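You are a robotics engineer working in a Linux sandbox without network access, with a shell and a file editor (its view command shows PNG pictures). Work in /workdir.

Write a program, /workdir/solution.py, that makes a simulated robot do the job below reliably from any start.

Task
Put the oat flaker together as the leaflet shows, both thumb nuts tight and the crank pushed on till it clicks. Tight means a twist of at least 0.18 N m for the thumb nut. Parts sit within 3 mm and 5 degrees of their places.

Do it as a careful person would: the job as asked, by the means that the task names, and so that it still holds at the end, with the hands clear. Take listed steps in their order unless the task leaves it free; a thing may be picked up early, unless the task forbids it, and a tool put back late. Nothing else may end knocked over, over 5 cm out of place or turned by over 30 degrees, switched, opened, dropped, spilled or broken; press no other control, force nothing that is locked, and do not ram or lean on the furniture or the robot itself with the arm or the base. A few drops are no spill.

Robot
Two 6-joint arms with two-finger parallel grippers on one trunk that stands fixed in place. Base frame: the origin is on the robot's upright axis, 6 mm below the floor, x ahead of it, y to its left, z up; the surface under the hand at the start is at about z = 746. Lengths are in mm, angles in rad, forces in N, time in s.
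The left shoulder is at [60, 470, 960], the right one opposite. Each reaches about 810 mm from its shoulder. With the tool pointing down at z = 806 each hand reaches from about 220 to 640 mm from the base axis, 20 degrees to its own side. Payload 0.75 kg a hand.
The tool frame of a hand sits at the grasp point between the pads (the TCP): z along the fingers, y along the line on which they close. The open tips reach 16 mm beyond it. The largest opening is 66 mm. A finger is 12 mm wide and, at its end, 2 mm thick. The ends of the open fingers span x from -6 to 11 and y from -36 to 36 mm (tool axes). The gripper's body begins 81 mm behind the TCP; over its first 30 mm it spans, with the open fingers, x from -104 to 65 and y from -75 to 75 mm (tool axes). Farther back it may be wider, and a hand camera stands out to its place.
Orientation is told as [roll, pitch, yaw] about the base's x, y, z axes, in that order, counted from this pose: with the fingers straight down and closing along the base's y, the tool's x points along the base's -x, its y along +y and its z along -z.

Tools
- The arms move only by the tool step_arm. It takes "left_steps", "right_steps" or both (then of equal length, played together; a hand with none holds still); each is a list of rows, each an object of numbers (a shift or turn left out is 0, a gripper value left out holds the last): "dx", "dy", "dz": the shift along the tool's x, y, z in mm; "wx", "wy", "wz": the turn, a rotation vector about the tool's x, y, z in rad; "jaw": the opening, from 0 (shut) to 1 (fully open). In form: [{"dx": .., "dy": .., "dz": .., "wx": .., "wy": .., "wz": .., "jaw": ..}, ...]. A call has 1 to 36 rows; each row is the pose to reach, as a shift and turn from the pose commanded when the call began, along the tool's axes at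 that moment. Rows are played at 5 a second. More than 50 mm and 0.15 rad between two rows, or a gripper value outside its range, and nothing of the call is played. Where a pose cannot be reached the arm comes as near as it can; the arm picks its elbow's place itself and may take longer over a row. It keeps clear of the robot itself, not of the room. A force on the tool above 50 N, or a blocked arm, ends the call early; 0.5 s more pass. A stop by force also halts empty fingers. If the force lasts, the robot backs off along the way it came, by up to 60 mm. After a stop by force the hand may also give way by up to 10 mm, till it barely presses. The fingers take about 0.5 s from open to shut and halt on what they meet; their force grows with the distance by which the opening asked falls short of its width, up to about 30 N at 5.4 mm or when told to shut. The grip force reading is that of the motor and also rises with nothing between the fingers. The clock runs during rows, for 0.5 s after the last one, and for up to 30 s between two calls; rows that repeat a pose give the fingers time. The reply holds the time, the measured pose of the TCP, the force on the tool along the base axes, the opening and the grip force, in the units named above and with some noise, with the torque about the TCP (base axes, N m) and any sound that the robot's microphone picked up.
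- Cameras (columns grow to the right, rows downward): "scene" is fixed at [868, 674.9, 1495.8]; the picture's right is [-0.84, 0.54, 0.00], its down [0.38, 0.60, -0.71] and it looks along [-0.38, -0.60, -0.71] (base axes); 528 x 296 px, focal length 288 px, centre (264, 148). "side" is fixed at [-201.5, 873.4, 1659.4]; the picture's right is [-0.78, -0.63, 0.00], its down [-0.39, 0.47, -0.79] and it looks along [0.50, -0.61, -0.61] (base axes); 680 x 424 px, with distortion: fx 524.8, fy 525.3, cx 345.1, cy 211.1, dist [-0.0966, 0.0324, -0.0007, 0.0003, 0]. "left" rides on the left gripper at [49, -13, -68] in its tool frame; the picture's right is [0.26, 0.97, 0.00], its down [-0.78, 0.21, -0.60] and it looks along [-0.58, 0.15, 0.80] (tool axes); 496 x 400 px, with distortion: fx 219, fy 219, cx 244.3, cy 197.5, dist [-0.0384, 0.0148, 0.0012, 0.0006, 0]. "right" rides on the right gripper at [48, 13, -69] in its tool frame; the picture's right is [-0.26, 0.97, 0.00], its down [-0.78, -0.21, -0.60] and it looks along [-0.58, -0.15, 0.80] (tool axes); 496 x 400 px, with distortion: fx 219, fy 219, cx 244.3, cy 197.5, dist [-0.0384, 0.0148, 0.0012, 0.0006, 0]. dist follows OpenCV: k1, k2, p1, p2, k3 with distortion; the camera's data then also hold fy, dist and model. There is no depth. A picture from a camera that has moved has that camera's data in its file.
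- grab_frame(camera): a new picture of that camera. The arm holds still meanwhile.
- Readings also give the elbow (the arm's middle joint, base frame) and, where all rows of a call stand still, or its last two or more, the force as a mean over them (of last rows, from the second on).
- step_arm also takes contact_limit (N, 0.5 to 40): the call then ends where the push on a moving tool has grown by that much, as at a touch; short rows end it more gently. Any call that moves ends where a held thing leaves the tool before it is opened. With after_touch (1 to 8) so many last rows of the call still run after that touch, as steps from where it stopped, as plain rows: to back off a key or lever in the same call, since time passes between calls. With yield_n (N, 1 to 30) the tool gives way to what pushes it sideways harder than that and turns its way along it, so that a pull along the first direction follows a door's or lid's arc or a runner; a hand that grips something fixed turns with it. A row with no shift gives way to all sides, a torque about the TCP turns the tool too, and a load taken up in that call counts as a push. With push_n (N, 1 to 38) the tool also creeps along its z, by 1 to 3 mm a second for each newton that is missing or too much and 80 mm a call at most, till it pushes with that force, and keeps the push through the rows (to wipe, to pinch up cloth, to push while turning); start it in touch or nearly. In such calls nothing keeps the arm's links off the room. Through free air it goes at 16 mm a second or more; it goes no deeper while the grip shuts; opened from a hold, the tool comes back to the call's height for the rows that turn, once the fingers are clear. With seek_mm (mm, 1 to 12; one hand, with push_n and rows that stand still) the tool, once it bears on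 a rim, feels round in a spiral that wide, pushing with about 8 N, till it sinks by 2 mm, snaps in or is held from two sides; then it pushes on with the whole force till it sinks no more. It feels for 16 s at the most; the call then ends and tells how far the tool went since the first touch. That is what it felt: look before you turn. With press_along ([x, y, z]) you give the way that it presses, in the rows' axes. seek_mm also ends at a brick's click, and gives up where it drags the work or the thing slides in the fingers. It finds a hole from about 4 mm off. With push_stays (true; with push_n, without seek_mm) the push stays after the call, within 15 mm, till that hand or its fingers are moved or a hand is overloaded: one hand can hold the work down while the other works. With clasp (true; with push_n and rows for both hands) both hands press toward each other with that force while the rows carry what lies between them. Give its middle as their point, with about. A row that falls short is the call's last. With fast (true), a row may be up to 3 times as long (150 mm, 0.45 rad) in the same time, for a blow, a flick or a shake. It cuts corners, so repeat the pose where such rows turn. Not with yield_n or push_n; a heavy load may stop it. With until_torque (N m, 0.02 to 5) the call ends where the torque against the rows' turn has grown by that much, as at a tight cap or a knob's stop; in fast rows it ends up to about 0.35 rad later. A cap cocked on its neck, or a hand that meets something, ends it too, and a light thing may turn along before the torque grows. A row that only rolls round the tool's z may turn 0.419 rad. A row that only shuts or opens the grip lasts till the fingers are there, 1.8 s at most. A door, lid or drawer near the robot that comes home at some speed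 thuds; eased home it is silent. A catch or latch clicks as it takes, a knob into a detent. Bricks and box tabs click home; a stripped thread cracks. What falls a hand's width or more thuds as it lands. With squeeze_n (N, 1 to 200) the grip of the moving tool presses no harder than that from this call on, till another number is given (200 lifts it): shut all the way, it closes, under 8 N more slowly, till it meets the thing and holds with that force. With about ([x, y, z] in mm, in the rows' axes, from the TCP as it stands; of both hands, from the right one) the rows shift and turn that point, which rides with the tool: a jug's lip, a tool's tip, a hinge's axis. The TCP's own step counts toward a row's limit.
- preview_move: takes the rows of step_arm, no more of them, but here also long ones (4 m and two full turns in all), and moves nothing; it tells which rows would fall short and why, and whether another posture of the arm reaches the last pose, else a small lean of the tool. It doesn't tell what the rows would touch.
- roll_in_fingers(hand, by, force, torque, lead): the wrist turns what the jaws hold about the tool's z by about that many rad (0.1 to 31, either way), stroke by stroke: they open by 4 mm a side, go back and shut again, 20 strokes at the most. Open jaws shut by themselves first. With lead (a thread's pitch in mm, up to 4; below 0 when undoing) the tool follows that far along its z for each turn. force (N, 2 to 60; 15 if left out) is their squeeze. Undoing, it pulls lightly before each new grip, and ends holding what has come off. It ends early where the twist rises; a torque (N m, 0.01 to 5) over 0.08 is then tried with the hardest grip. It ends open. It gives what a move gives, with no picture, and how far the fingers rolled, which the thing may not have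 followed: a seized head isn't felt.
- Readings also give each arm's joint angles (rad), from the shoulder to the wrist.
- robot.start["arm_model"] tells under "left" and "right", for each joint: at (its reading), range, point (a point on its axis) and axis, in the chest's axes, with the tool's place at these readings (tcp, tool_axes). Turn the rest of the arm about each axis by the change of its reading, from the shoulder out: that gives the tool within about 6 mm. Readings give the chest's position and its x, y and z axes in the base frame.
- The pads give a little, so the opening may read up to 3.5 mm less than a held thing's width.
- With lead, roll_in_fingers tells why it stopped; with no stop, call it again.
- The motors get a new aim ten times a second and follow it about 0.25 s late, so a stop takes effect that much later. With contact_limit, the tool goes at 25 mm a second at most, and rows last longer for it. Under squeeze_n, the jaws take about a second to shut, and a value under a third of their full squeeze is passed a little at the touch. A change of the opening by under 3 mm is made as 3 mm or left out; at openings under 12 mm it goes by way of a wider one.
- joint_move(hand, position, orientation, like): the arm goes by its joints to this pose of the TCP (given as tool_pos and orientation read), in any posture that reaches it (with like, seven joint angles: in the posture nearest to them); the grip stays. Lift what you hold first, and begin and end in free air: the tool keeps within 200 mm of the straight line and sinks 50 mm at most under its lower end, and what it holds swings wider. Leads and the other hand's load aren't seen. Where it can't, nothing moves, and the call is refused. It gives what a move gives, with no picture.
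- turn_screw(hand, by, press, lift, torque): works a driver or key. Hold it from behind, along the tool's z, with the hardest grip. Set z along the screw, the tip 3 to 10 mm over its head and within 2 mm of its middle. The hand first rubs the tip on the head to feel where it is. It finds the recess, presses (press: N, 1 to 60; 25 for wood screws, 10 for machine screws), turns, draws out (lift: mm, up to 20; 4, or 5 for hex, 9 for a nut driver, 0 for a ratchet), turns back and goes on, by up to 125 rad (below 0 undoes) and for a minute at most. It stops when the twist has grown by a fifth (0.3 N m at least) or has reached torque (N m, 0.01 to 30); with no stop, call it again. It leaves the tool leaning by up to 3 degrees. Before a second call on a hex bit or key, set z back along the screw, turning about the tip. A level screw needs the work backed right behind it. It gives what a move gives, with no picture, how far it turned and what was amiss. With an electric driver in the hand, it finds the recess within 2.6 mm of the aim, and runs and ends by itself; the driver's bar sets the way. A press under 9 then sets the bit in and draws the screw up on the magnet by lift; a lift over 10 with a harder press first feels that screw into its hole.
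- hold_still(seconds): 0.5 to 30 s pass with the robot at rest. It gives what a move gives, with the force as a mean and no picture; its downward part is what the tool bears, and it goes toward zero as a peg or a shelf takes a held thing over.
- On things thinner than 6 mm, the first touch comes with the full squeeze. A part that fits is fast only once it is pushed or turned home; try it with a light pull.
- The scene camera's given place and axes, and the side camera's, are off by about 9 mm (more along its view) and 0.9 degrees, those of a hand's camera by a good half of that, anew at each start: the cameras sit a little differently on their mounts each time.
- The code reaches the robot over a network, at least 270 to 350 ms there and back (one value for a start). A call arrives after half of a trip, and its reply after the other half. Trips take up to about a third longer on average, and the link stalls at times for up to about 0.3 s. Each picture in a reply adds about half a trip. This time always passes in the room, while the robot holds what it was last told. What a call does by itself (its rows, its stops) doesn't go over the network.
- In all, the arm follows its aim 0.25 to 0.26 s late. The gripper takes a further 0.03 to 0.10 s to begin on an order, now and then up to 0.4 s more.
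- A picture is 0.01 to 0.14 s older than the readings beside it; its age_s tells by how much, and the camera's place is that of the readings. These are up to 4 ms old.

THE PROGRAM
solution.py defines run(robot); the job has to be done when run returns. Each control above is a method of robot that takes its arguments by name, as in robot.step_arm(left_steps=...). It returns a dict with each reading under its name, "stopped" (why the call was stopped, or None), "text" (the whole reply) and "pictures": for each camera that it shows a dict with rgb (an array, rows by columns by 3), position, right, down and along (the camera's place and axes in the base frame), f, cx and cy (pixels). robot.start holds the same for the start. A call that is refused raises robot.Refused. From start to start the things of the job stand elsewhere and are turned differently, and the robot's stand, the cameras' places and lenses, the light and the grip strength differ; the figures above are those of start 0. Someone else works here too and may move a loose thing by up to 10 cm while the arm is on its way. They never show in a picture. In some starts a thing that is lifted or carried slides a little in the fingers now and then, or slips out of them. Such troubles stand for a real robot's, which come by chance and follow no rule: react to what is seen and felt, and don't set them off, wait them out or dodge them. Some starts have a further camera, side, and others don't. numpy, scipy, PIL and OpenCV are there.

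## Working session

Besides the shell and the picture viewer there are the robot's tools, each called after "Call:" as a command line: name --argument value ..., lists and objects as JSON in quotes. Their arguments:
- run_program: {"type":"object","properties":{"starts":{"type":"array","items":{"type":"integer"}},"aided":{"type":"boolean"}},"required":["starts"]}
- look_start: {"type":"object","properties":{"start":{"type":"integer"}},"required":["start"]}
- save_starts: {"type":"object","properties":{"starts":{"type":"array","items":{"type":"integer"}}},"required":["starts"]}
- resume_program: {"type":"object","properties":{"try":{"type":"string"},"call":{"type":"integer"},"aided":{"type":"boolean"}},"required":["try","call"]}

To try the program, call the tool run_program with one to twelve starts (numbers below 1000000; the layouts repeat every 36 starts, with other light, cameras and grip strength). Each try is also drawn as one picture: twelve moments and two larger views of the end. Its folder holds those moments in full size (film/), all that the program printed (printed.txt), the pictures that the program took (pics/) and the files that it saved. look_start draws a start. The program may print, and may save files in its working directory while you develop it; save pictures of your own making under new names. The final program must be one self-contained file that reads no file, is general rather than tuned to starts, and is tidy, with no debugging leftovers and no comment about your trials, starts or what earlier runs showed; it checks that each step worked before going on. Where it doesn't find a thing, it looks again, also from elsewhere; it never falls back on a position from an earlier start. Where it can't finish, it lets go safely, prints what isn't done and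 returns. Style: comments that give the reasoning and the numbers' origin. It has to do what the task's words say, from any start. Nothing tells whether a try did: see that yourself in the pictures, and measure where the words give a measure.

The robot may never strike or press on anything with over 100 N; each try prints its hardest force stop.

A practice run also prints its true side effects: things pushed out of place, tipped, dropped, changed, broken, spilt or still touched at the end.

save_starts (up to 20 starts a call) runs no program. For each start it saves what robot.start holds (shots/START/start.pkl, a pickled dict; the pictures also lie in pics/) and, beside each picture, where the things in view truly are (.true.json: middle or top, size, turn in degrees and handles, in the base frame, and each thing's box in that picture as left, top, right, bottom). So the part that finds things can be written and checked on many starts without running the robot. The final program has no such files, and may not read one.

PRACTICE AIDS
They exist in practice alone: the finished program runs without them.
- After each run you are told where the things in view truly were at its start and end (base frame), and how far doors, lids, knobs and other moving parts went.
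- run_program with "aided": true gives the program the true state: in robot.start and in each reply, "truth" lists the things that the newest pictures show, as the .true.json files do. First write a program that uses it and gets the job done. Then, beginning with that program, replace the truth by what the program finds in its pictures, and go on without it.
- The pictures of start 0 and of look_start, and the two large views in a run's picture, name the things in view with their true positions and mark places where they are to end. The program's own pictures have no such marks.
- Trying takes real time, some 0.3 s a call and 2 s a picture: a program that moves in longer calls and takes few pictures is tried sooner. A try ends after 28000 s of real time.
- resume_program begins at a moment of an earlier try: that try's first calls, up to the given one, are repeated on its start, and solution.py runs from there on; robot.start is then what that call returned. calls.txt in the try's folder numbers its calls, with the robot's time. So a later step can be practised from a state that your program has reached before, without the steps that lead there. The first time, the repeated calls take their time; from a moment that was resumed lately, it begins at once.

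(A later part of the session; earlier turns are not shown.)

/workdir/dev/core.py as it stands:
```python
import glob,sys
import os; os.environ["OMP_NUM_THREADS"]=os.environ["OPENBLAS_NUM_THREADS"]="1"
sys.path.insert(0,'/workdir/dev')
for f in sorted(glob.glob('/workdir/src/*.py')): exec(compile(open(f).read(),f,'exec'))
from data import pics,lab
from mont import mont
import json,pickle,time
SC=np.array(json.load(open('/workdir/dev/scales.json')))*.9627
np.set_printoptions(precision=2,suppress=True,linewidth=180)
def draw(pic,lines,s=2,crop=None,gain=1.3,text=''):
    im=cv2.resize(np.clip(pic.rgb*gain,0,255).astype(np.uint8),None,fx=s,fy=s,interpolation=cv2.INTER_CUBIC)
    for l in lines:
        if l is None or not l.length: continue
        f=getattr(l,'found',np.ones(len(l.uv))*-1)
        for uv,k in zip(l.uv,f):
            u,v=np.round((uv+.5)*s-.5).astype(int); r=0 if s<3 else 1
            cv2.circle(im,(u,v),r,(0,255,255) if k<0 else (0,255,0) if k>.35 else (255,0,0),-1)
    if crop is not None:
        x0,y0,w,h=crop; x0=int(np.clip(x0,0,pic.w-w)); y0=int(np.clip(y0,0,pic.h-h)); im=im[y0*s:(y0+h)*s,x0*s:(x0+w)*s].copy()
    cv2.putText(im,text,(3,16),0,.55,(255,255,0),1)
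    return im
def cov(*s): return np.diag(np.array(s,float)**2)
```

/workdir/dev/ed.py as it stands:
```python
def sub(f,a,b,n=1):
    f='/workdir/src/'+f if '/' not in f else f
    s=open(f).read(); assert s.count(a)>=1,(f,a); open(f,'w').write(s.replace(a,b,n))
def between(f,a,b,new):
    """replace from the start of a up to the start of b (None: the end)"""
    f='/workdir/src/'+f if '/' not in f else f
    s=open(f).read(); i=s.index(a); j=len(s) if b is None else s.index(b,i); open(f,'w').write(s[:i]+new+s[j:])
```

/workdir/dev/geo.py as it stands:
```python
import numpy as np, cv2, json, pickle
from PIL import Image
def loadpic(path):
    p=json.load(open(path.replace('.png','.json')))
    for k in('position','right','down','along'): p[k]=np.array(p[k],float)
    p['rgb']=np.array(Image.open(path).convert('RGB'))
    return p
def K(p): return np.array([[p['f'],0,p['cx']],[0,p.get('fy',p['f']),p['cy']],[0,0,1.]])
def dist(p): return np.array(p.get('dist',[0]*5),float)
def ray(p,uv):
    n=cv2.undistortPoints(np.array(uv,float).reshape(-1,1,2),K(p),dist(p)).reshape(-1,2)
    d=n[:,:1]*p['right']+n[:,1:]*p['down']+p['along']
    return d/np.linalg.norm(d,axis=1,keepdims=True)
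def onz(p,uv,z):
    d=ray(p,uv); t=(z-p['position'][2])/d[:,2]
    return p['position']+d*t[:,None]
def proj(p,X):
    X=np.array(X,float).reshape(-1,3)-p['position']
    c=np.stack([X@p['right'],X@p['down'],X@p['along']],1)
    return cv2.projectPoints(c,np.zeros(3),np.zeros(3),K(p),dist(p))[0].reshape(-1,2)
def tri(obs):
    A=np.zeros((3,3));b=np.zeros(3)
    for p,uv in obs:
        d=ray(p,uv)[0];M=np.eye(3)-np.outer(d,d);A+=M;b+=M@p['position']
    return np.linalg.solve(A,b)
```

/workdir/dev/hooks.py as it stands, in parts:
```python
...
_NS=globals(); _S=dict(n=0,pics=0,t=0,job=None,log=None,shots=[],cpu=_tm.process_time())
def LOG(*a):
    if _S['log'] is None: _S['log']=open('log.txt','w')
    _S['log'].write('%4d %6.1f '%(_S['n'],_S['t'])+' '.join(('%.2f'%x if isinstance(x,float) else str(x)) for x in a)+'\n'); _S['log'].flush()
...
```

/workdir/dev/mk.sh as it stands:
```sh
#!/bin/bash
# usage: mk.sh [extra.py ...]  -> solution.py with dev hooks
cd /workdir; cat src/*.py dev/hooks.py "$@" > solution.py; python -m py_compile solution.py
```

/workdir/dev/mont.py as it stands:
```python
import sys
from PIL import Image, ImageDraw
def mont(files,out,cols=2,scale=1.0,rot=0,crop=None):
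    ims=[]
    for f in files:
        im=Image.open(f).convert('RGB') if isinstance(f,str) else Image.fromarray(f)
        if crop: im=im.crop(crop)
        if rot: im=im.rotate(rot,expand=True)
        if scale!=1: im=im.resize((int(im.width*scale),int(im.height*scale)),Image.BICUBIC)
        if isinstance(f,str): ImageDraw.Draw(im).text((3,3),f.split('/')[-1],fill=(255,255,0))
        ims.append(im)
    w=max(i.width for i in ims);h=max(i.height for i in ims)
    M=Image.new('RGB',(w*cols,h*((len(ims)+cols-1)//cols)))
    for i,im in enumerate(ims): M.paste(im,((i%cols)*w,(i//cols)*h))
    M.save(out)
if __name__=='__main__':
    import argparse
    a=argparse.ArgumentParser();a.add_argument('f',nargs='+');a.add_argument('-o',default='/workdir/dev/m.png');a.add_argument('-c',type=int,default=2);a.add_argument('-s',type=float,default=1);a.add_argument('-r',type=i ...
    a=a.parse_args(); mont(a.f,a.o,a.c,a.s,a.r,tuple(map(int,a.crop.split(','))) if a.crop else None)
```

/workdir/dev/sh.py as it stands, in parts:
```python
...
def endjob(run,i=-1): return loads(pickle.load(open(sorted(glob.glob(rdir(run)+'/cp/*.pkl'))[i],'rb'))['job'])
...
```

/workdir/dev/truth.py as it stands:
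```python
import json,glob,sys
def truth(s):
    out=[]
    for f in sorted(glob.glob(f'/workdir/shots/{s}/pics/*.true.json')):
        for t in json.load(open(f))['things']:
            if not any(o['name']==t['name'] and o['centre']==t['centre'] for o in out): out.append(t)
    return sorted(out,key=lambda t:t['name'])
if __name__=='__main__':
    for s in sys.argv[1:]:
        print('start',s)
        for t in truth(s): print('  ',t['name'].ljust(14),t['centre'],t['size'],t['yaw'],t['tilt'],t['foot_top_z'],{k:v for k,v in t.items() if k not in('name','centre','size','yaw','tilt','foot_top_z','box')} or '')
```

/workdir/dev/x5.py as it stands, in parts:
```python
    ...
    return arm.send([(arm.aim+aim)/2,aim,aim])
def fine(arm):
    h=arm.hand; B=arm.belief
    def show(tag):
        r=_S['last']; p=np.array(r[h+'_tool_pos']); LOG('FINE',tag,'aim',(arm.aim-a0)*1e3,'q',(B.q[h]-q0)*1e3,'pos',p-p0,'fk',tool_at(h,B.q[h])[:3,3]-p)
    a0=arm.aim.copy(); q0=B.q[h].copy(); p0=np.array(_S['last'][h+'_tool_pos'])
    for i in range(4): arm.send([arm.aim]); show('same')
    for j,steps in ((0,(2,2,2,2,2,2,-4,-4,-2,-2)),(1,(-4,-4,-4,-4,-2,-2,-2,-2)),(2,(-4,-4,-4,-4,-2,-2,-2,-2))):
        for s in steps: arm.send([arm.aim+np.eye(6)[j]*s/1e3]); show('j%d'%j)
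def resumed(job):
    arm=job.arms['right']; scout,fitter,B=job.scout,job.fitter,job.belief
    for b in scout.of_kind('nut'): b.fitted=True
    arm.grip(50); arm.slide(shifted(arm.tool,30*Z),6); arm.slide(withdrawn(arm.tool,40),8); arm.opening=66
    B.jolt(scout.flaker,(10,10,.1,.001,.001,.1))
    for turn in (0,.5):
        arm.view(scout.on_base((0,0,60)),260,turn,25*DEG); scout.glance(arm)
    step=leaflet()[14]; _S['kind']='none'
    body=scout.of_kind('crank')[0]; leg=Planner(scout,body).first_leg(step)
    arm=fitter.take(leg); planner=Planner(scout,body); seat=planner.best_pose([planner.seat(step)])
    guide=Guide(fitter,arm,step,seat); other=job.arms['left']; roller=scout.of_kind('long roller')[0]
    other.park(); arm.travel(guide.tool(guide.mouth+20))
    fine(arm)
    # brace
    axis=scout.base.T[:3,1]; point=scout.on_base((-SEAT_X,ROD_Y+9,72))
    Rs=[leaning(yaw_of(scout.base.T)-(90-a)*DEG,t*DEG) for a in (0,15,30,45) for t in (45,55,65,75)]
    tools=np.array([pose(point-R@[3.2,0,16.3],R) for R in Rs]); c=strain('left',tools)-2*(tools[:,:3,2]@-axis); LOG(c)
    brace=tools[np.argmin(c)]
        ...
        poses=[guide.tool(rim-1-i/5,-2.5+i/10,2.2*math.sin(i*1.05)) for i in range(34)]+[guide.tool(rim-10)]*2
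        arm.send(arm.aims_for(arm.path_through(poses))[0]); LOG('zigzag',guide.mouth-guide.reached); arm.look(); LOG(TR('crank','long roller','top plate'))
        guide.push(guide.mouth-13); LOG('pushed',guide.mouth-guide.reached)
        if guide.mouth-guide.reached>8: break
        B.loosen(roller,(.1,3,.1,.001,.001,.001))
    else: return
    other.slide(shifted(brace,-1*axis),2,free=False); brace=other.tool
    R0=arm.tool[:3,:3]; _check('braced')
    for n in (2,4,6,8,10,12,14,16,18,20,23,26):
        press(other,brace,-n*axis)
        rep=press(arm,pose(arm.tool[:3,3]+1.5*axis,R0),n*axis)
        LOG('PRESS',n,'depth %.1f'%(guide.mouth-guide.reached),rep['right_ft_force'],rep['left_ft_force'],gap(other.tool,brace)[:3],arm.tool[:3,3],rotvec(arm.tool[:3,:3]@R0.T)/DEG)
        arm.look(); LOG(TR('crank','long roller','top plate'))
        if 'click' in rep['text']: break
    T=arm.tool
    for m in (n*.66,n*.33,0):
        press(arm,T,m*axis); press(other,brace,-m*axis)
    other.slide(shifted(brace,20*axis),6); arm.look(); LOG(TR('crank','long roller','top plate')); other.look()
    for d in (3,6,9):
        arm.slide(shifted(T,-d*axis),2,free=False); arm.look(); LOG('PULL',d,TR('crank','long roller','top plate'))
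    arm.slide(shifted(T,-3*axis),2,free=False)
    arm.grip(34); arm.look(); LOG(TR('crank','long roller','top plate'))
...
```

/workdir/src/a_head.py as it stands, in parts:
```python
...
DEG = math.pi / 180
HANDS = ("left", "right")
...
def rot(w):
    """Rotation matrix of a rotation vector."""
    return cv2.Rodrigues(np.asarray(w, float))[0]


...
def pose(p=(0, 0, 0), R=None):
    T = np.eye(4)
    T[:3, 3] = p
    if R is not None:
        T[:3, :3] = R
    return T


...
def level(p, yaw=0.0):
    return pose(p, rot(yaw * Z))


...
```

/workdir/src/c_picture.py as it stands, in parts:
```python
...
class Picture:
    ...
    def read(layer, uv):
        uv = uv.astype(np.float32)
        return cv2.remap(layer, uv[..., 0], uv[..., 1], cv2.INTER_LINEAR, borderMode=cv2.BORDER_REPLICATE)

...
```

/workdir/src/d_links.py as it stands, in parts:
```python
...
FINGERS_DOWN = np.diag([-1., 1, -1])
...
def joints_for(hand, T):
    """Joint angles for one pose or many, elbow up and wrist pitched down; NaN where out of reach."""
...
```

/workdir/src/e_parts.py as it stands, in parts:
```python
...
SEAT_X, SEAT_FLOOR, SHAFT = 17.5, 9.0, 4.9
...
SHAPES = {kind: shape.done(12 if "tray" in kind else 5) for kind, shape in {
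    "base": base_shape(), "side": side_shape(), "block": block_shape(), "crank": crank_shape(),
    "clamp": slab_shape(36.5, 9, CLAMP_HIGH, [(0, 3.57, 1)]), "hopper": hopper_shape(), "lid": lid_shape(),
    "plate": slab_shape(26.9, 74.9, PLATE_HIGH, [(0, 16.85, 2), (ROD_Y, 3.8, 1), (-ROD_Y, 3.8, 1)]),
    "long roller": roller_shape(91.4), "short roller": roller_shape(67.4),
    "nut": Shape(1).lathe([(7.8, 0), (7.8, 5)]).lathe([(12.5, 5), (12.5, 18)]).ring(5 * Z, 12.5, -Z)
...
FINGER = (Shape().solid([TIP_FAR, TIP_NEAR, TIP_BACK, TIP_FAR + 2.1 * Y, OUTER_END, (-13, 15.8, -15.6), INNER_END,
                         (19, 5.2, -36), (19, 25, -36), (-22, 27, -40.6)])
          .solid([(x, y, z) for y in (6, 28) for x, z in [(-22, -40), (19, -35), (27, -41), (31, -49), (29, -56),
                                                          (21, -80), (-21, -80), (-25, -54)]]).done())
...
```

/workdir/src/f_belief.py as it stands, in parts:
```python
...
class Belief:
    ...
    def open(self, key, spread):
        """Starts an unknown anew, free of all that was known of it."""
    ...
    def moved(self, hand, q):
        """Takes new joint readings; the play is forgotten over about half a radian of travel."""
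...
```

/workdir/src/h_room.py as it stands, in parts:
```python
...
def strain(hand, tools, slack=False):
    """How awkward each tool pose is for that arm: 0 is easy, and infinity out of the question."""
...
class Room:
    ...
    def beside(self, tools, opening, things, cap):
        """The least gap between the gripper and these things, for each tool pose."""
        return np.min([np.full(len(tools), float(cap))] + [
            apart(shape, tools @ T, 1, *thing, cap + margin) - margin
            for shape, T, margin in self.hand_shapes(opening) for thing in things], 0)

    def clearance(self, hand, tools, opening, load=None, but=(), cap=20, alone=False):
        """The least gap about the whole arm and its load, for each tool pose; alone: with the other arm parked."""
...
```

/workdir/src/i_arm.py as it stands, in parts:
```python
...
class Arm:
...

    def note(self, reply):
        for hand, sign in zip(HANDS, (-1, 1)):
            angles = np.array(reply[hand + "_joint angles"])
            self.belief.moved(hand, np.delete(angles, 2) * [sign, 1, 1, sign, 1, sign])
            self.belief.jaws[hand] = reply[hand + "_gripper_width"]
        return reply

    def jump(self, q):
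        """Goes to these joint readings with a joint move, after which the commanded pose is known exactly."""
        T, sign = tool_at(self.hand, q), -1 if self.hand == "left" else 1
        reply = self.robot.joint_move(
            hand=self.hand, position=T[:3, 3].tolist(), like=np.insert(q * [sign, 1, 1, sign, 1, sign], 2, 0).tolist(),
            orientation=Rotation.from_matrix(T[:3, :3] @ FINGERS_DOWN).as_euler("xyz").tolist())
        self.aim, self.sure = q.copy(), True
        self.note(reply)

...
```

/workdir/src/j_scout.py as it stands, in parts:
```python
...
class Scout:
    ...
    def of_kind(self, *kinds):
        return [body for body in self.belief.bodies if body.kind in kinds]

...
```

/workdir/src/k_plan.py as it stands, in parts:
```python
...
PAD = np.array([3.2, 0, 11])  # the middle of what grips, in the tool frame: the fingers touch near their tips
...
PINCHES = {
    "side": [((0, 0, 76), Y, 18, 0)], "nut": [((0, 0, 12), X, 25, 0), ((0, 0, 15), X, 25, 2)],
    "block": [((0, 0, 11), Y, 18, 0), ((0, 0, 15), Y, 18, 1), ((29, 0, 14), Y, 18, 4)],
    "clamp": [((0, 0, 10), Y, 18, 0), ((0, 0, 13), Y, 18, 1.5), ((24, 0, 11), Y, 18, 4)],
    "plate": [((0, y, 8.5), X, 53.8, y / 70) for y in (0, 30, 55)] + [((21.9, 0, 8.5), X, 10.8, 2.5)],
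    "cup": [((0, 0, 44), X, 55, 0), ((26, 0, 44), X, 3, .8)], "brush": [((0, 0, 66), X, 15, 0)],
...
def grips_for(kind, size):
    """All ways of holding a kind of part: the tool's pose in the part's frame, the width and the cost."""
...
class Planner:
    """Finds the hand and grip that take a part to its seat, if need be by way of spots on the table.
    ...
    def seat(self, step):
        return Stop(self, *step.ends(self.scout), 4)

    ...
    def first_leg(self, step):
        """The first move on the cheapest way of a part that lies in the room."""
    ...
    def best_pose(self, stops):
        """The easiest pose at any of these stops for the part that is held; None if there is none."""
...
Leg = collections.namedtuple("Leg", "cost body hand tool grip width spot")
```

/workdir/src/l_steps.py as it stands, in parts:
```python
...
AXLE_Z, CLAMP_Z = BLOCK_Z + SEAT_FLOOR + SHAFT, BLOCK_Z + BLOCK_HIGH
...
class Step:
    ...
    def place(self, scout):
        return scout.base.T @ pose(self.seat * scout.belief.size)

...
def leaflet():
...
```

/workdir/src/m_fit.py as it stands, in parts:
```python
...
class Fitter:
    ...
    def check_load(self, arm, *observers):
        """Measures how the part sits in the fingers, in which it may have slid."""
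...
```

View /workdir/dev/m.png

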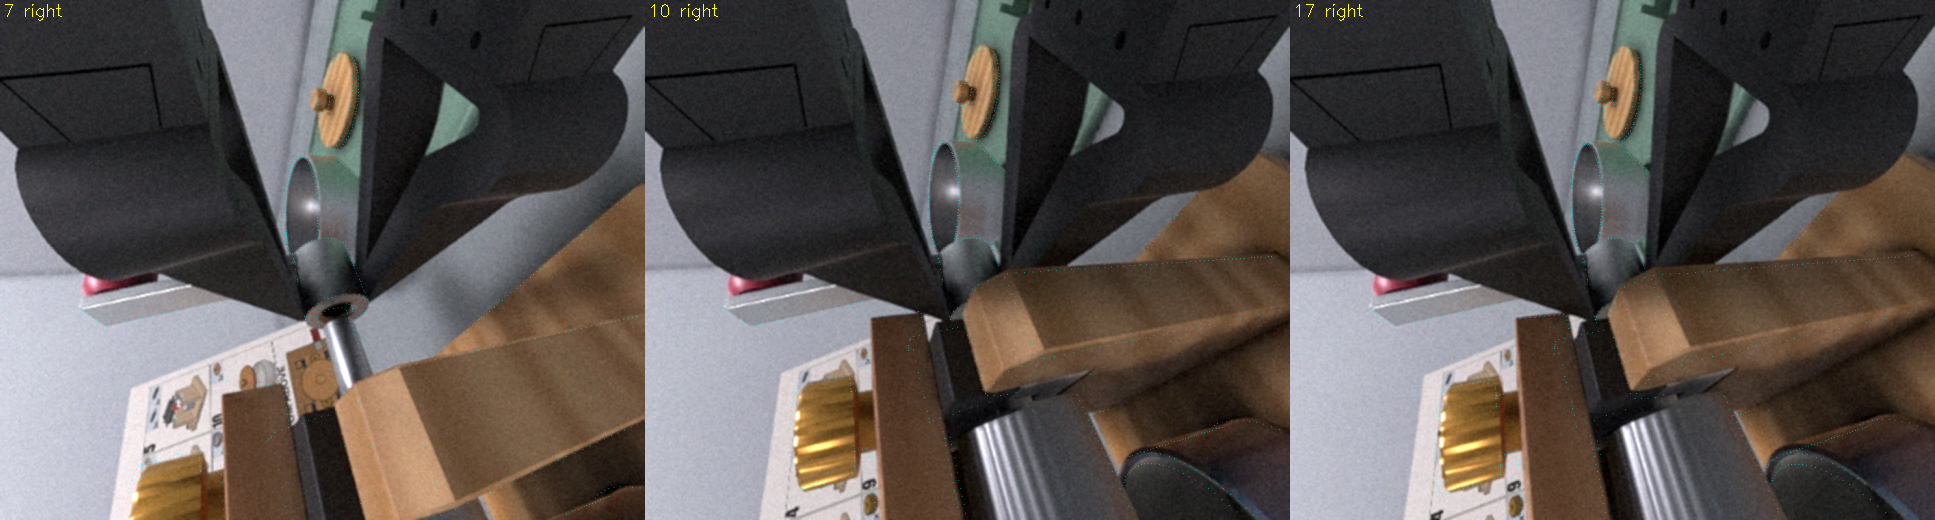

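```bash
cd /workdir/dev
cat > t25.py <<'E'
from sh import *
job=endjob('022_start7',1); B=job.belief; R=job.room; S=job.scout; k=B.size
base=S.base.T
things=[(SHAPES[s.kind],base@pose(s.seat*k),k) for s in leaflet()[:14] if s.kind!='long roller']+[(S.base.shape,base,k)]
for y in (-5,-7,-9,-11):
  for depth in (0,2):
    PINCHES['crank']=[((0,y,0),Z,21.6,0)]; core.PAD[2]=11+depth
    for G,w,c in grips_for('crank',k):
        if G[0,2]>0: continue
        out=[]
        for a in (-15,0,15,30,45,60,75,82,90,97):
            ys=np.arange(-82,-65.9,.5)
            T=np.array([base@pose(np.array([-SEAT_X,m,AXLE_Z])*k,rot(-(90+a)*DEG*Y))@G for m in ys])
            g=R.beside(T,w,things,5)>1
            out.append(ys[np.argmin(np.r_[g,0])-1] if g[0] else np.nan)
        print(y,depth,'lean %3.0f'%(math.asin(G[1,2])/DEG),'cam in' if G[1,0]>0 else 'camout',np.array(out))
E
python t25.py | awk '$4>=0'
```

```text
-5 0 lean  23 camout [-77.  -76.5 -77.  -77.  -77.  -77.  -77.  -77.  -68.  -68. ]
-5 0 lean  15 camout [  nan   nan -80.5 -80.5 -80.5 -80.  -79.  -78.5 -71.  -71. ]
-5 0 lean  15 cam in [  nan   nan   nan -76.5 -76.5 -76.5 -76.5 -76.5 -67.5 -67.5]
-5 0 lean   8 camout [  nan   nan   nan   nan   nan   nan -81.  -80.5 -76.  -77. ]
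-5 0 lean   8 cam in [  nan   nan   nan -79.5 -79.5 -79.  -78.5 -78.  -70.  -70.5]
-5 0 lean   0 camout [ nan  nan  nan  nan  nan  nan  nan  nan -82.  nan]
-5 0 lean   0 cam in [  nan   nan   nan   nan   nan   nan -80.5 -80.  -75.5 -76. ]
-5 2 lean  30 camout [-73.5 -73.  -74.  -74.5 -74.5 -74.5 -74.5 -70.5 -67.  -67. ]
-5 2 lean  23 camout [-76.  -76.  -76.  -76.5 -76.5 -76.5 -76.5 -72.5 -67.  -67. ]
-5 2 lean  15 camout [  nan   nan -80.  -80.  -79.5 -79.  -78.  -75.5 -70.5 -70.5]
-5 2 lean  15 cam in [  nan   nan   nan -76.  -76.  -76.  -76.  -75.5 -67.  -67. ]
-5 2 lean   8 camout [  nan   nan   nan   nan   nan -82.  -80.5 -80.  -75.5 -76. ]
-5 2 lean   8 cam in [  nan   nan   nan -79.5 -79.  -78.5 -78.  -77.5 -69.5 -70. ]
-5 2 lean   0 camout [ nan  nan  nan  nan  nan  nan  nan -82. -81.  nan]
-5 2 lean   0 cam in [  nan   nan   nan   nan   nan   nan -80.  -79.5 -75.  -76. ]
-7 0 lean  15 camout [  nan   nan -78.5 -78.5 -78.5 -78.  -77.  -76.5 -69.  -69. ]
-7 0 lean   8 camout [  nan   nan   nan   nan   nan -81.5 -79.  -78.5 -74.  -75. ]
-7 0 lean   8 cam in [  nan   nan   nan -77.5 -77.5 -77.  -76.5 -76.  -68.  -68.5]
-7 0 lean   0 camout [  nan   nan   nan   nan   nan   nan -82.  -80.5 -80.  -81.5]
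-7 0 lean   0 cam in [  nan   nan   nan   nan -82.  -81.  -78.5 -78.  -73.5 -74. ]
-7 2 lean  23 camout [-74.  -74.  -74.  -74.5 -74.5 -74.5 -74.5 -70.5 -66.  -66. ]
-7 2 lean  15 camout [  nan   nan -78.  -78.  -77.5 -77.  -76.  -73.5 -68.5 -68.5]
-7 2 lean   8 camout [  nan   nan   nan   nan -82.  -80.  -78.5 -78.  -73.5 -74. ]
-7 2 lean   8 cam in [  nan   nan   nan -77.5 -77.  -76.5 -76.  -75.5 -67.5 -68. ]
-7 2 lean   0 camout [  nan   nan   nan   nan   nan   nan -80.5 -80.  -79.  -80.5]
-7 2 lean   0 cam in [  nan   nan   nan   nan -81.5 -80.5 -78.  -77.5 -73.  -74. ]
-9 0 lean   8 camout [  nan   nan   nan -81.  -81.  -79.5 -77.  -76.5 -72.  -73. ]
-9 0 lean   0 camout [  nan   nan   nan   nan   nan   nan -80.  -78.5 -78.  -79.5]
-9 0 lean   0 cam in [  nan   nan   nan   nan -80.  -79.  -76.5 -76.  -71.5 -72. ]
-9 2 lean  15 camout [  nan   nan -76.  -76.  -75.5 -75.  -74.  -71.5 -66.5 -66.5]
-9 2 lean   8 camout [  nan   nan -80.5 -80.5 -80.  -78.  -76.5 -76.  -71.5 -72. ]
-9 2 lean   0 camout [  nan   nan   nan   nan   nan   nan -78.5 -78.  -77.  -78.5]
-9 2 lean   0 cam in [  nan   nan   nan   nan -79.5 -78.5 -76.  -75.5 -71.  -72. ]
-11 0 lean   0 camout [  nan   nan   nan   nan   nan -81.5 -78.  -76.5 -76.  -77.5]
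-11 2 lean   0 camout [  nan   nan   nan   nan   nan -80.5 -76.5 -76.  -75.  -76.5]
```

```bash
cd /workdir && tail -12 dev/bases.py; timeout 500 python dev/bases.py > dev/bases.txt; cat dev/bases.txt | head -40 | tr '\n' ';'
```

```text
        im=cv2.remap(p['rgb'],uv[...,0],uv[...,1],cv2.INTER_CUBIC)
        f=im.astype(float); m=((f[...,0]>1.35*f[...,2])&(f[...,0]>f[...,1]*1.05)&(f[...,0]>70)).astype(np.uint8)
        m=cv2.morphologyEx(m,cv2.MORPH_CLOSE,np.ones((5,5)))
        n,lab,st,c=cv2.connectedComponentsWithStats(m)
        if n>1:
            i=1+np.argmax(st[1:,4]); r=cv2.minAreaRect(np.argwhere(lab==i)[:,::-1].astype(np.float32))
            best.append((st[i,4],im,r))
    a,im,r=max(best,key=lambda b:b[0])
    x,y=700-2*r[0][1],150-2*r[0][0]
    print(s,a*4,round(x),round(y),np.round(np.array(r[1])*2),round(-((r[2]+45)%90-45)),'dL',round(np.hypot(x-60,y-470)),'dR',round(np.hypot(x-60,y+470)),'z',z0)
    im=im.copy(); cv2.putText(im,str(s),(2,12),0,.4,(255,255,0)); ims.append(im)
mont(ims,'dev/m.png',9,.7)
0 28172 565 8 [144. 201.] 6 dL 684 dR 696 z 746.0;1 29768 524 14 [150. 205.] 8 dL 651 dR 671 z 733.0;2 22932 432 -133 [197. 141.] -9 dL 708 dR 502 z 739.0;3 28256 499 -112 [147. 199.] 1 dL 729 dR 567 z 730.0;4 29976 484 -147 [210. 150.] -7 dL 749 dR 533 z 734.0;5 30800 483 -40 [206. 155.] -3 dL 662 dR 603 z 743.0;6 25672 556 -113 [193. 139.] -3 dL 765 dR 612 z 747.0;7 31112 480 14 [156. 207.] 4 dL 620 dR 641 z 737.0;8 30600 531 25 [147. 217.] 10 dL 648 dR 683 z 745.0;9 29632 501 -15 [152. 204.] 6 dL 655 dR 634 z 744.0;10 27012 484 6 [144. 192.] 14 dL 629 dR 637 z 733.0;11 28000 484 36 [144. 205.] 9 dL 606 dR 660 z 749.0;12 30136 495 50 [152. 216.] 9 dL 605 dR 678 z 748.0;13 29860 457 -43 [206. 150.] -3 dL 649 dR 583 z 731.0;14 26024 399 -117 [198. 144.]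 -2 dL 678 dR 489 z 730.0;15 28580 478 -73 [237. 145.] -3 dL 685 dR 576 z 748.0;16 28296 514 -67 [202. 144.] 0 dL 703 dR 607 z 748.0;17 31708 483 41 [155. 217.] 10 dL 603 dR 664 z 733.0;18 32864 493 -18 [222. 155.] -1 dL 652 dR 626 z 748.0;19 28520 497 -17 [151. 196.] 15 dL 654 dR 630 z 735.0;20 28060 480 61 [151. 205.] 12 dL 586 dR 677 z 737.0;21 26756 568 13 [145. 196.] 7 dL 684 dR 701 z 733.0;22 31360 448 -182 [217. 151.] -13 dL 759 dR 483 z 737.0;23 26448 471 -64 [141. 191.] 4 dL 673 dR 578 z 731.0;24 30084 448 -150 [212. 153.] -4 dL 731 dR 503 z 731.0;25 20440 558 -99 [138. 198.] 2 dL 756 dR 621 z 749.0;26 30876 496 -83 [203. 156.] -4 dL 705 dR 583 z 731.0;27 33164 453 -145 [232. 155.] -8 dL 730 dR 510 z 735.0;28 29288 479 10 [150. 211.] 2 dL 622 dR 637 z 737.0;29 32856 433 -124 [256. 153.] -6 dL 701 dR 508 z 733.0;30 29204 531 15 [152. 201.] 7 dL 655 dR 676 z 736.0;31 31128 484 -148 [207. 154.] -10 dL 749 dR 532 z 737.0;32 28484 432 -190 [206. 146.] -11 dL 758 dR 465 z 745.0;33 23988 457 0 [137. 189.] 12 dL 615 dR 616 z 742.0;34 27020 487 8 [144. 196.] 5 dL 629 dR 641 z 735.0;35 28836 486 -43 [148. 198.] 0 dL 667 dR 603 z 735.0;
```

```bash
cd /workdir/dev && cat > t26.py <<'E'
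from sh import *
job=endjob('022_start7',1); B=job.belief; R=job.room; S=job.scout; k=B.size
G={}
for y in (-5,-7):
    PINCHES['crank']=[((0,y,0),Z,21.6,0)]
    for g,w,c in grips_for('crank',k):
        l=round(math.asin(g[1,2])/DEG); key=(y,l,'in' if g[1,0]>0 else 'out')
        if g[0,2]<0 and key in ((-7,8,'in'),(-7,15,'out'),(-5,15,'in'),(-5,23,'out')): G[key]=g
print(list(G))
B.bodies=[]
for l in open('bases.txt'):
    f=l.replace('[ ','[').split(); s,x,y,yaw=int(f[0]),float(f[2]),float(f[3]),float(f[6]); base=level((x,y,float(f[-1])+27),yaw*DEG); R.frame=base
    out=[]
    for g in G.values():
        T=np.array([base@pose(np.array([-SEAT_X,m,AXLE_Z])*k,rot(-182*DEG*Y))@g for m in (-70,-105)])
        out.append('%4.1f c%3.0f q%s'%(strain('right',T).max(),R.clearance('right',T,30,alone=True,cap=40).min(),np.round(joints_for('right',T[0])[3:],1)))
    if s%2==0: print(s,*out)
E
python t26.py
```

```text
[(-5, 23, 'out'), (-5, 15, 'in'), (-7, 15, 'out'), (-7, 8, 'in')]
0  1.5 c 31 q[-2.8  1.   1.4]  0.7 c 31 q[-2.6  1.1 -1.9]  0.7 c 31 q[-2.6  1.1  1.3]  0.6 c 31 q[-2.4  1.1 -2. ]
2  0.6 c-24 q[-2.4  1.6  1.5]  0.5 c-24 q[-2.2  1.5 -1.7]  0.5 c-24 q[-2.2  1.5  1.5]  0.4 c-24 q[-2.   1.5 -1.7]
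4  0.8 c 22 q[-2.6  1.5  1.5]  0.6 c 21 q[-2.4  1.5 -1.7]  0.6 c 20 q[-2.4  1.5  1.5]  0.5 c 17 q[-2.2  1.5 -1.7]
6  1.4 c 31 q[-2.8  1.3  1.4]  0.7 c 31 q[-2.6  1.3 -1.8]  0.7 c 31 q[-2.6  1.3  1.4]  0.6 c 31 q[-2.4  1.3 -1.9]
8  1.8 c 31 q[-2.9  1.1  1.4]  0.8 c 31 q[-2.6  1.1 -1.8]  0.8 c 31 q[-2.6  1.1  1.3]  0.6 c 31 q[-2.4  1.1 -2. ]
10  inf c 31 q[-2.9  1.2  1.5]  1.1 c 31 q[-2.7  1.2 -1.7]  1.1 c 31 q[-2.7  1.2  1.4]  0.7 c 31 q[-2.5  1.2 -1.8]
12  1.0 c 31 q[-2.7  1.1  1.3]  0.7 c 31 q[-2.5  1.1 -1.9]  0.7 c 31 q[-2.5  1.1  1.2]  0.6 c 31 q[-2.3  1.2 -2. ]
14  0.6 c-31 q[-2.5  1.6  1.6]  0.5 c-32 q[-2.3  1.6 -1.6]  0.5 c-32 q[-2.2  1.6  1.5]  0.5 c-32 q[-2.1  1.6 -1.7]
16  1.0 c 31 q[-2.7  1.3  1.4]  0.7 c 31 q[-2.5  1.3 -1.8]  0.7 c 31 q[-2.5  1.3  1.3]  0.6 c 31 q[-2.3  1.3 -1.9]
18  0.7 c 31 q[-2.5  1.3  1.3]  0.6 c 31 q[-2.3  1.3 -1.9]  0.6 c 31 q[-2.3  1.3  1.2]  0.5 c 31 q[-2.2  1.3 -2. ]
20  1.2 c 31 q[-2.8  1.1  1.4]  0.7 c 31 q[-2.6  1.1 -1.9]  0.7 c 31 q[-2.5  1.1  1.3]  0.6 c 31 q[-2.4  1.2 -2. ]
22  0.6 c-24 q[-2.4  1.6  1.6]  0.5 c-25 q[-2.2  1.6 -1.6]  0.5 c-25 q[-2.2  1.6  1.5]  0.4 c-25 q[-2.   1.6 -1.7]
24  0.8 c -6 q[-2.6  1.6  1.6]  0.6 c -7 q[-2.4  1.6 -1.6]  0.6 c -9 q[-2.4  1.6  1.5]  0.5 c-10 q[-2.2  1.5 -1.7]
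26  0.7 c 31 q[-2.6  1.4  1.4]  0.6 c 31 q[-2.4  1.4 -1.8]  0.6 c 31 q[-2.4  1.4  1.4]  0.5 c 31 q[-2.2  1.4 -1.9]
28  0.7 c 31 q[-2.5  1.2  1.3]  0.6 c 31 q[-2.4  1.3 -1.9]  0.6 c 31 q[-2.3  1.3  1.2]  0.5 c 26 q[-2.2  1.3 -2. ]
30  1.3 c 31 q[-2.8  1.1  1.4]  0.7 c 31 q[-2.6  1.1 -1.9]  0.7 c 31 q[-2.6  1.1  1.3]  0.6 c 31 q[-2.4  1.2 -2. ]
32  0.6 c-18 q[-2.4  1.6  1.6]  0.5 c-18 q[-2.2  1.6 -1.6]  0.5 c-18 q[-2.2  1.6  1.6]  0.4 c-18 q[-2.   1.6 -1.6]
34  0.8 c 31 q[-2.7  1.2  1.4]  0.6 c 31 q[-2.5  1.2 -1.9]  0.6 c 31 q[-2.5  1.2  1.3]  0.6 c 31 q[-2.3  1.3 -2. ]
```

```bash
cd /workdir/dev && python - <<'E'
from ed import *
between('i_arm.py','    def note(self','    def jump(','''    def note(self, reply):
        """The tool's pose is read more finely than the joints are, so their angles are worked out from it."""
        for hand, sign in zip(HANDS, (-1, 1)):
            rough = np.delete(reply[hand + "_joint angles"], 2) * [sign, 1, 1, sign, 1, sign]
            R = Rotation.from_euler("xyz", reply[hand + "_orientation"]).as_matrix() @ FINGERS_DOWN
            q = joints_for(hand, pose(reply[hand + "_tool_pos"], R))
            self.belief.moved(hand, q if np.abs(q - rough).max() < .02 else rough)
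            self.belief.jaws[hand] = reply[hand + "_gripper_width"]
        return reply

''')
s=open('x5.py').read()
s=s.replace("    fine(arm)\n","")
s=s.replace("""    body=scout.of_kind('crank')[0]; leg""","""    g0=grips_for; PINCHES['crank']=[((0,-7,0),Z,21.6,0)]
    _NS['grips_for']=lambda kind,size:[g for g in g0(kind,size) if g[0][1,0]>0 and g[0][1,2]>.1]
    body=scout.of_kind('crank')[0]; leg""")
s=s.replace("seat=planner.best_pose([planner.seat(step)])","step.drop=0; seat=step.place(scout)@pose(R=rot(-183*DEG*Y))")
s=s.replace("for n in (2,4,6,8,10,12,14,16,18,20,23,26):","for n in (1,2,2,3,3,4,5,6,7,8,9,10,11,12,13,14,15,16):")
s=s.replace("if 'click' in rep['text']: break","if 'click' in rep['text']: fitter.check_load(arm); LOG('seen',guide.mouth-guide.reached); break")
open('x5.py','w').write(s)
E
cd ..; dev/mk.sh dev/x5.py && echo built
```

```text
built
```

Call:
resume_program --try "018_start7" --call 501 --aided true

```text
start 7: the program ran to its end; ended at 1441 s after 8 calls; force stops 0; side effects: none; picture: runs/025_start7/film.png
truly, at the start (base frame, mm): flaker side middle [509.0, 395.0, 799.0], turned -87.0 degrees; bearing block middle [525.0, 268.0, 752.0], turned -87.0 degrees; bearing clamp middle [417.0, 263.0, 750.0], turned -87.0 degrees; flaker side middle [512.0, 336.0, 799.0], turned -87.0 degrees; bearing block middle [528.0, 204.0, 752.0], turned -87.0 degrees; bearing clamp middle [411.0, 190.0, 750.0], turned -121.0 degrees; flake cup middle [410.0, 372.0, 768.0], turned 16.0 degrees; top plate middle [313.0, 238.0, 749.0], turned -87.0 degrees; flaker brush middle [395.0, 313.0, 799.0], turned -87.0 degrees; short roller middle [342.0, -286.0, 764.0], turned -173.0 degrees; long roller middle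 [416.0, -288.0, 764.0], turned -173.0 degrees; hopper middle [538.0, -195.0, 785.0], turned 76.0 degrees; hopper lid middle [518.0, -370.0, 761.0], turned -178.0 degrees; thumb nut middle [503.0, 477.0, 746.0], turned -177.0 degrees; thumb nut middle [288.0, 387.0, 751.0], turned 179.0 degrees; crank middle [389.0, -418.0, 753.0], turned 7.0 degrees
truly, at the end (base frame, mm): flaker side middle [477.0, 71.0, 812.0], turned 93.0 degrees; bearing block middle [477.0, 71.0, 848.0], turned -87.0 degrees; bearing clamp middle [483.0, -39.0, 866.0], turned 93.0 degrees; flaker side middle [483.0, -39.0, 812.0], turned -87.0 degrees; bearing block middle [483.0, -39.0, 848.0], turned 93.0 degrees; bearing clamp middle [477.0, 70.0, 866.0], turned -86.0 degrees; flake cup middle [479.0, 16.0, 781.0], turned 66.0 degrees; top plate middle [481.0, 15.0, 881.0], turned 93.0 degrees; flaker brush middle [395.0, 313.0, 799.0], turned -87.0 degrees; short roller middle [497.0, 17.0, 853.0], turned 3.0 degrees; long roller middle [463.0, 2.0, 853.0], turned 3.0 degrees; hopper middle [537.0, -195.0, 785.0], turned 76.0 degrees; hopper lid middle [518.0, -370.0, 761.0], turned -178.0 degrees; thumb nut middle [477.0, 71.0, 896.0], turned 60.0 degrees; thumb nut middle [484.0, -39.0, 896.0], turned -10.0 degrees; crank middle [389.0, -418.0, 753.0], turned 7.0 degrees
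                                                           ~~~~~~~^^^^^
  File "solution.py", line 2283, in resumed
    arm=fitter.take(leg); planner=Planner(scout,body); step.drop=0; seat=step.place(scout)@pose(R=rot(-183*DEG*Y))
  File "solution.py", line 2191, in g
    if before: before(*a,**k)
               ~~~~~~^^^^^^^^
  File "solution.py", line 2209, in <lambda>
    _wrap(Fitter,'take',before=lambda s,l: LOG('TAKE',l.body.kind,l.hand,'cost %.1f tilt %.0f w %.1f'%(l.cost,math.acos(-l.tool[2,2])/DEG,l.width),'spot',None if l.spot is None else np.round(l.spot[:3,3])))
                                                      ^^^^^^
AttributeError: 'NoneType' object has no attribute 'body'
```

```bash
cd /workdir && grep -v "BODY\|match\|PIC" runs/025_start7/log.txt | sed -n '/load/,$p' | sed -E "s/ +/ /g; s/\.0\b//g; s/[(),']//g" | cut -c1-200
```

```text
 cp=_pk.loadopenRESUMErb; _S[n]=cp[n]; _S[job]=job=_loadscp[job]; _S[last]=robot.start; resumedjob
 ~~~~~~~^^^^^
 File "solution.py" line 2283 in resumed
 arm=fitter.takeleg; planner=Plannerscoutbody; step.drop=0; seat=step.placescout@poseR=rot-183*DEG*Y
 File "solution.py" line 2191 in g
 if before: before*a**k
 ~~~~~~^^^^^^^^
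 File "solution.py" line 2209 in <lambda>
 _wrapFittertakebefore=lambda sl: LOGTAKEl.body.kindl.handcost %.1f tilt %.0f w %.1f%l.costmath.acos-l.tool[22]/DEGl.widthspotNone if l.spot is None else np.roundl.spot[:33]
 ^^^^^^
AttributeError: NoneType object has no attribute body

 509 1440.2 size 0.98
 509 1440.2 left zero [ 16.63 -6.5 1.69 -39.59 -28.02 39.81] give [ 0. 0.25 -0.91 -0.18 0.96 0. ] seat [ -0.67 -2.07 -1.06 -10.87 6.2 -2.53] learnt [-2. -3. 2. 4. -1. 1. 1. -0. -1. -1. -6. -7.]
 509 1440.2 right zero [ 2.98 -7.97 0.18 -6.67 -39.38 28.82] give [ 0. 0.26 0.32 2.89 -1.96 0. ] seat [ 5.21 0.34 -3.9 -6.51 -12.18 4.19] learnt [-1. -1. 1. 4. -2. 1. -1. -1. 2. -2. -2. -3.]
 509 1440.2 CHECKPOINT end cpu 1
```

```bash
cd /workdir/dev && python - <<'E'
s=open('x5.py').read()
s=s.replace("leg=Planner(scout,body).first_leg(step)","G,w,_=min(grips_for('crank',B.size),key=lambda g:(body.T@g[0])[2,2]); leg=Leg(0,body,'right',body.T@G,G,w,None)")
s=s.replace("rot(-183*DEG*Y))","rot(-183*DEG*Y)); LOG(seat@G)")
open('x5.py','w').write(s)
E
cd ..; dev/mk.sh dev/x5.py && echo built
```

```text
built
```

Call:
resume_program --try "018_start7" --call 501 --aided true

```text
start 7: the program ran to its end; ended at 1441 s after 8 calls; force stops 0; side effects: none; picture: runs/026_start7/film.png
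truly, at the start (base frame, mm): flaker side middle [509.0, 395.0, 799.0], turned -87.0 degrees; bearing block middle [525.0, 268.0, 752.0], turned -87.0 degrees; bearing clamp middle [417.0, 263.0, 750.0], turned -87.0 degrees; flaker side middle [512.0, 336.0, 799.0], turned -87.0 degrees; bearing block middle [528.0, 204.0, 752.0], turned -87.0 degrees; bearing clamp middle [411.0, 190.0, 750.0], turned -121.0 degrees; flake cup middle [410.0, 372.0, 768.0], turned 16.0 degrees; top plate middle [313.0, 238.0, 749.0], turned -87.0 degrees; flaker brush middle [395.0, 313.0, 799.0], turned -87.0 degrees; short roller middle [342.0, -286.0, 764.0], turned -173.0 degrees; long roller middle [416.0, -288.0, 764.0], turned -173.0 degrees; hopper middle [538.0, -195.0, 785.0], turned 76.0 degrees; hopper lid middle [518.0, -370.0, 761.0], turned -178.0 degrees; thumb nut middle [503.0, 477.0, 746.0], turned -177.0 degrees; thumb nut middle [288.0, 387.0, 751.0], turned 179.0 degrees; crank middle [389.0, -418.0, 753.0], turned 7.0 degrees
truly, at the end (base frame, mm): flaker side middle [477.0, 71.0, 812.0], turned 93.0 degrees; bearing block middle [477.0, 71.0, 848.0], turned -87.0 degrees; bearing clamp middle [483.0, -39.0, 866.0], turned 93.0 degrees; flaker side middle [483.0, -39.0, 812.0], turned -87.0 degrees; bearing block middle [483.0, -39.0, 848.0], turned 93.0 degrees; bearing clamp middle [477.0, 70.0, 866.0], turned -86.0 degrees; flake cup middle [479.0, 16.0, 781.0], turned 66.0 degrees; top plate middle [481.0, 15.0, 881.0], turned 93.0 degrees; flaker brush middle [395.0, 313.0, 799.0], turned -87.0 degrees; short roller middle [497.0, 17.0, 853.0], turned 3.0 degrees; long roller middle [463.0, 2.0, 853.0], turned 3.0 degrees; hopper middle [537.0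, -195.0, 785.0], turned 76.0 degrees; hopper lid middle [518.0, -370.0, 761.0], turned -178.0 degrees; thumb nut middle [477.0, 71.0, 896.0], turned 60.0 degrees; thumb nut middle [484.0, -39.0, 896.0], turned -10.0 degrees; crank middle [389.0, -418.0, 753.0], turned 7.0 degrees
solution.py", line 2283, in resumed
    arm=fitter.take(leg); planner=Planner(scout,body); step.drop=0; seat=step.place(scout)@pose(R=rot(-183*DEG*Y)); LOG(seat@G)
  File "solution.py", line 2192, in g
    r=f(*a,**k)
  File "solution.py", line 1932, in take
    arm.travel(withdrawn(leg.tool, 55))
    ~~~~~~~~~~^^^^^^^^^^^^^^^^^^^^^^^^^
  File "solution.py", line 1345, in travel
    path, gaps = self.route(T)
                 ~~~~~~~~~~^^^
  File "solution.py", line 2246, in _route2
    try: return _route(arm,T)
                ~~~~~~^^^^^^^
  File "solution.py", line 1340, in route
    raise NoWay(f"the {self.hand} arm finds no clear way")
<run_path>.NoWay: the right arm finds no clear way
```

```bash
cd /workdir && grep -v "BODY\|match\|PIC" runs/026_start7/log.txt | sed -n '/load/,$p' | sed -E "s/ +/ /g; s/\.0\b//g; s/[(),']//g" | cut -c1-200
```

```text
 cp=_pk.loadopenRESUMErb; _S[n]=cp[n]; _S[job]=job=_loadscp[job]; _S[last]=robot.start; resumedjob
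 ~~~~~~~^^^^^
 File "solution.py" line 2283 in resumed
 arm=fitter.takeleg; planner=Plannerscoutbody; step.drop=0; seat=step.placescout@poseR=rot-183*DEG*Y; LOGseat@G
 File "solution.py" line 2192 in g
 r=f*a**k
 File "solution.py" line 1932 in take
 arm.travelwithdrawnleg.tool 55
 ~~~~~~~~~~^^^^^^^^^^^^^^^^^^^^^^^^^
 File "solution.py" line 1345 in travel
 path gaps = self.routeT
 ~~~~~~~~~~^^^
 File "solution.py" line 2246 in _route2
 try: return _routearmT
 ~~~~~~^^^^^^^
 File "solution.py" line 1340 in route
 raise NoWayf"the {self.hand} arm finds no clear way"
<run_path>.NoWay: the right arm finds no clear way

 509 1440.2 size 0.98
 509 1440.2 left zero [ 16.63 -6.49 1.7 -39.59 -28.02 39.82] give [ 0. 0.25 -0.91 -0.18 0.96 0. ] seat [ -0.67 -2.07 -1.06 -10.87 6.2 -2.54] learnt [-2. -3. 2. 4. -1. 1. 1. -0. -1. -1. -6. -7.]
 509 1440.2 right zero [ 2.98 -8.02 0.21 -6.68 -39.39 28.84] give [ 0. 0.27 0.32 2.88 -1.92 0. ] seat [ 5.21 0.34 -3.9 -6.51 -12.18 4.19] learnt [-1. -1. 1. 4. -2. 2. -1. -1. 2. -2. -2. -3.]
 509 1440.2 CHECKPOINT end cpu 1
```

```bash
cd /workdir && grep "NOROUTE\|TAKE" runs/026_start7/log.txt | cut -c1-200; cd dev; cat > t27.py <<'E'
from sh import *
job=endjob('026_start7'); B=job.belief; R=job.room; S=job.scout; k=B.size; body=S.of_kind('crank')[0]
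for y in (-5,-7,-9):
    PINCHES['crank']=[((0,y,0),Z,21.6,0)]
    for g,w,c in grips_for('crank',k):
        T=body.T@g
        if g[0,2]<0 and g[1,2]>-.01: print(y,round(math.asin(g[1,2])/DEG),'in' if g[1,0]>0 else 'out',joints_for('right',T),strain('right',T),R.clearance('right',T,31,but=[body]))
E
python t27.py
```

```text
 509 1440.2 TAKE crank right cost 0.0 tilt 6 w 21.1 spot None
 509 1440.2    NOROUTE 2 -3.2 hand-furniture (all -3.2) at [ 360. -408.  817.]
 509 1440.2    NOROUTE 74 -3.2 hand-furniture (all -3.2) at [ 360. -408.  817.]
 509 1440.2    NOROUTE 79 -3.2 hand-furniture (all -3.2) at [ 360. -408.  817.]
 509 1440.2    NOROUTE 82 -3.2 hand-furniture (all -3.2) at [ 360. -408.  817.]
 509 1440.2    NOROUTE 87 -3.2 hand-furniture (all -3.2) at [ 360. -408.  817.]
 509 1440.2    NOROUTE 98 -3.2 hand-furniture (all -3.2) at [ 360. -408.  817.]
 509 1440.2    NOROUTE 106 -3.2 hand-furniture (all -3.2) at [ 360. -408.  817.]
 509 1440.2    NOROUTE 106 -3.2 hand-furniture (all -3.2) at [ 360. -408.  817.]
 509 1440.2    NOROUTE q [ 0.69  0.56  1.06  0.28  1.18 -0.72] [0.13 0.17 2.27 0.17 0.71 1.41]
-5 23 out [-0.01  0.39  2.27  0.64  0.65 -2.29] 0.04153180074937295 [2.61]
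-5 15 out [ 0.08  0.36  2.28  0.47  0.57 -2.05] 0.02163202405570734 [3.02]
-5 15 in [0.06 0.36 2.28 0.46 0.57 1.07] 0.0215065338150605 [-15.42]
-5 8 out [ 0.17  0.34  2.28  0.23  0.52 -1.76] 0.005178371202121879 [3.54]
-5 8 in [0.15 0.34 2.28 0.23 0.52 1.36] 0.005189534693884438 [1.86]
-5 0 out [ 0.26  0.34  2.28 -0.04  0.52 -1.44] 0.0001843843907098224 [3.97]
-5 0 in [ 0.24  0.34  2.28 -0.04  0.52  1.68] 0.0002488345189698087 [3.96]
-7 15 out [ 0.07  0.36  2.28  0.46  0.57 -2.06] 0.02148626839359108 [3.06]
-7 8 out [ 0.16  0.34  2.28  0.23  0.52 -1.76] 0.005167725218510141 [3.58]
-7 8 in [0.14 0.34 2.28 0.23 0.52 1.36] 0.005176067500137262 [-0.08]
-7 0 out [ 0.25  0.34  2.28 -0.04  0.52 -1.44] 0.0002020859407937582 [4.01]
-7 0 in [ 0.23  0.34  2.28 -0.04  0.52  1.68] 0.0002706958353163088 [4.]
-9 8 out [ 0.15  0.34  2.28  0.23  0.52 -1.77] 0.005156271828065666 [3.62]
-9 0 out [ 0.24  0.34  2.28 -0.04  0.52 -1.45] 0.00022175382443202863 [4.05]
-9 0 in [ 0.22  0.34  2.28 -0.04  0.52  1.67] 0.0002926135258845935 [4.04]
```

```bash
cd /workdir && sed -i 's/if g\[0\]\[1,0\]>0 and g\[0\]\[1,2\]>.1\]/if g[0][1,0]<0 and g[0][1,2]>.2]/' dev/x5.py; dev/mk.sh dev/x5.py && echo built
```

```text
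built
```

Call:
resume_program --try "018_start7" --call 501 --aided true

```text
start 7: the program ran to its end; ended at 1589 s after 106 calls; force stops 0; side effects: none; picture: runs/027_start7/film.png
truly, at the start (base frame, mm): flaker side middle [509.0, 395.0, 799.0], turned -87.0 degrees; bearing block middle [525.0, 268.0, 752.0], turned -87.0 degrees; bearing clamp middle [417.0, 263.0, 750.0], turned -87.0 degrees; flaker side middle [512.0, 336.0, 799.0], turned -87.0 degrees; bearing block middle [528.0, 204.0, 752.0], turned -87.0 degrees; bearing clamp middle [411.0, 190.0, 750.0], turned -121.0 degrees; flake cup middle [410.0, 372.0, 768.0], turned 16.0 degrees; top plate middle [313.0, 238.0, 749.0], turned -87.0 degrees; flaker brush middle [395.0, 313.0, 799.0], turned -87.0 degrees; short roller middle [342.0, -286.0, 764.0], turned -173.0 degrees; long roller middle [416.0, -288.0, 764.0], turned -173.0 degrees; hopper middle [538.0, -195.0, 785.0], turned 76.0 degrees; hopper lid middle [518.0, -370.0, 761.0], turned -178.0 degrees; thumb nut middle [503.0, 477.0, 746.0], turned -177.0 degrees; thumb nut middle [288.0, 387.0, 751.0], turned 179.0 degrees; crank middle [389.0, -418.0, 753.0], turned 7.0 degrees
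truly, at the end (base frame, mm): flaker side middle [477.0, 71.0, 812.0], turned 93.0 degrees; bearing block middle [477.0, 71.0, 848.0], turned -87.0 degrees; bearing clamp middle [483.0, -39.0, 866.0], turned 93.0 degrees; flaker side middle [483.0, -39.0, 812.0], turned -87.0 degrees; bearing block middle [483.0, -40.0, 848.0], turned 93.0 degrees; bearing clamp middle [477.0, 70.0, 866.0], turned -86.0 degrees; flake cup middle [479.0, 16.0, 781.0], turned 66.0 degrees; top plate middle [481.0, 15.0, 881.0], turned 93.0 degrees; flaker brush middle [395.0, 313.0, 799.0], turned -87.0 degrees; short roller middle [497.0, 17.0, 853.0], turned 3.0 degrees; long roller middle [464.0, 1.0, 853.0], turned 3.0 degrees; hopper middle [537.0, -195.0, 785.0], turned 76.0 degrees; hopper lid middle [518.0, -370.0, 761.0], turned -178.0 degrees; thumb nut middle [477.0, 71.0, 896.0], turned 60.0 degrees; thumb nut middle [484.0, -39.0, 896.0], turned -9.0 degrees; crank middle [466.0, -92.0, 888.0], turned -177.0 degrees
```

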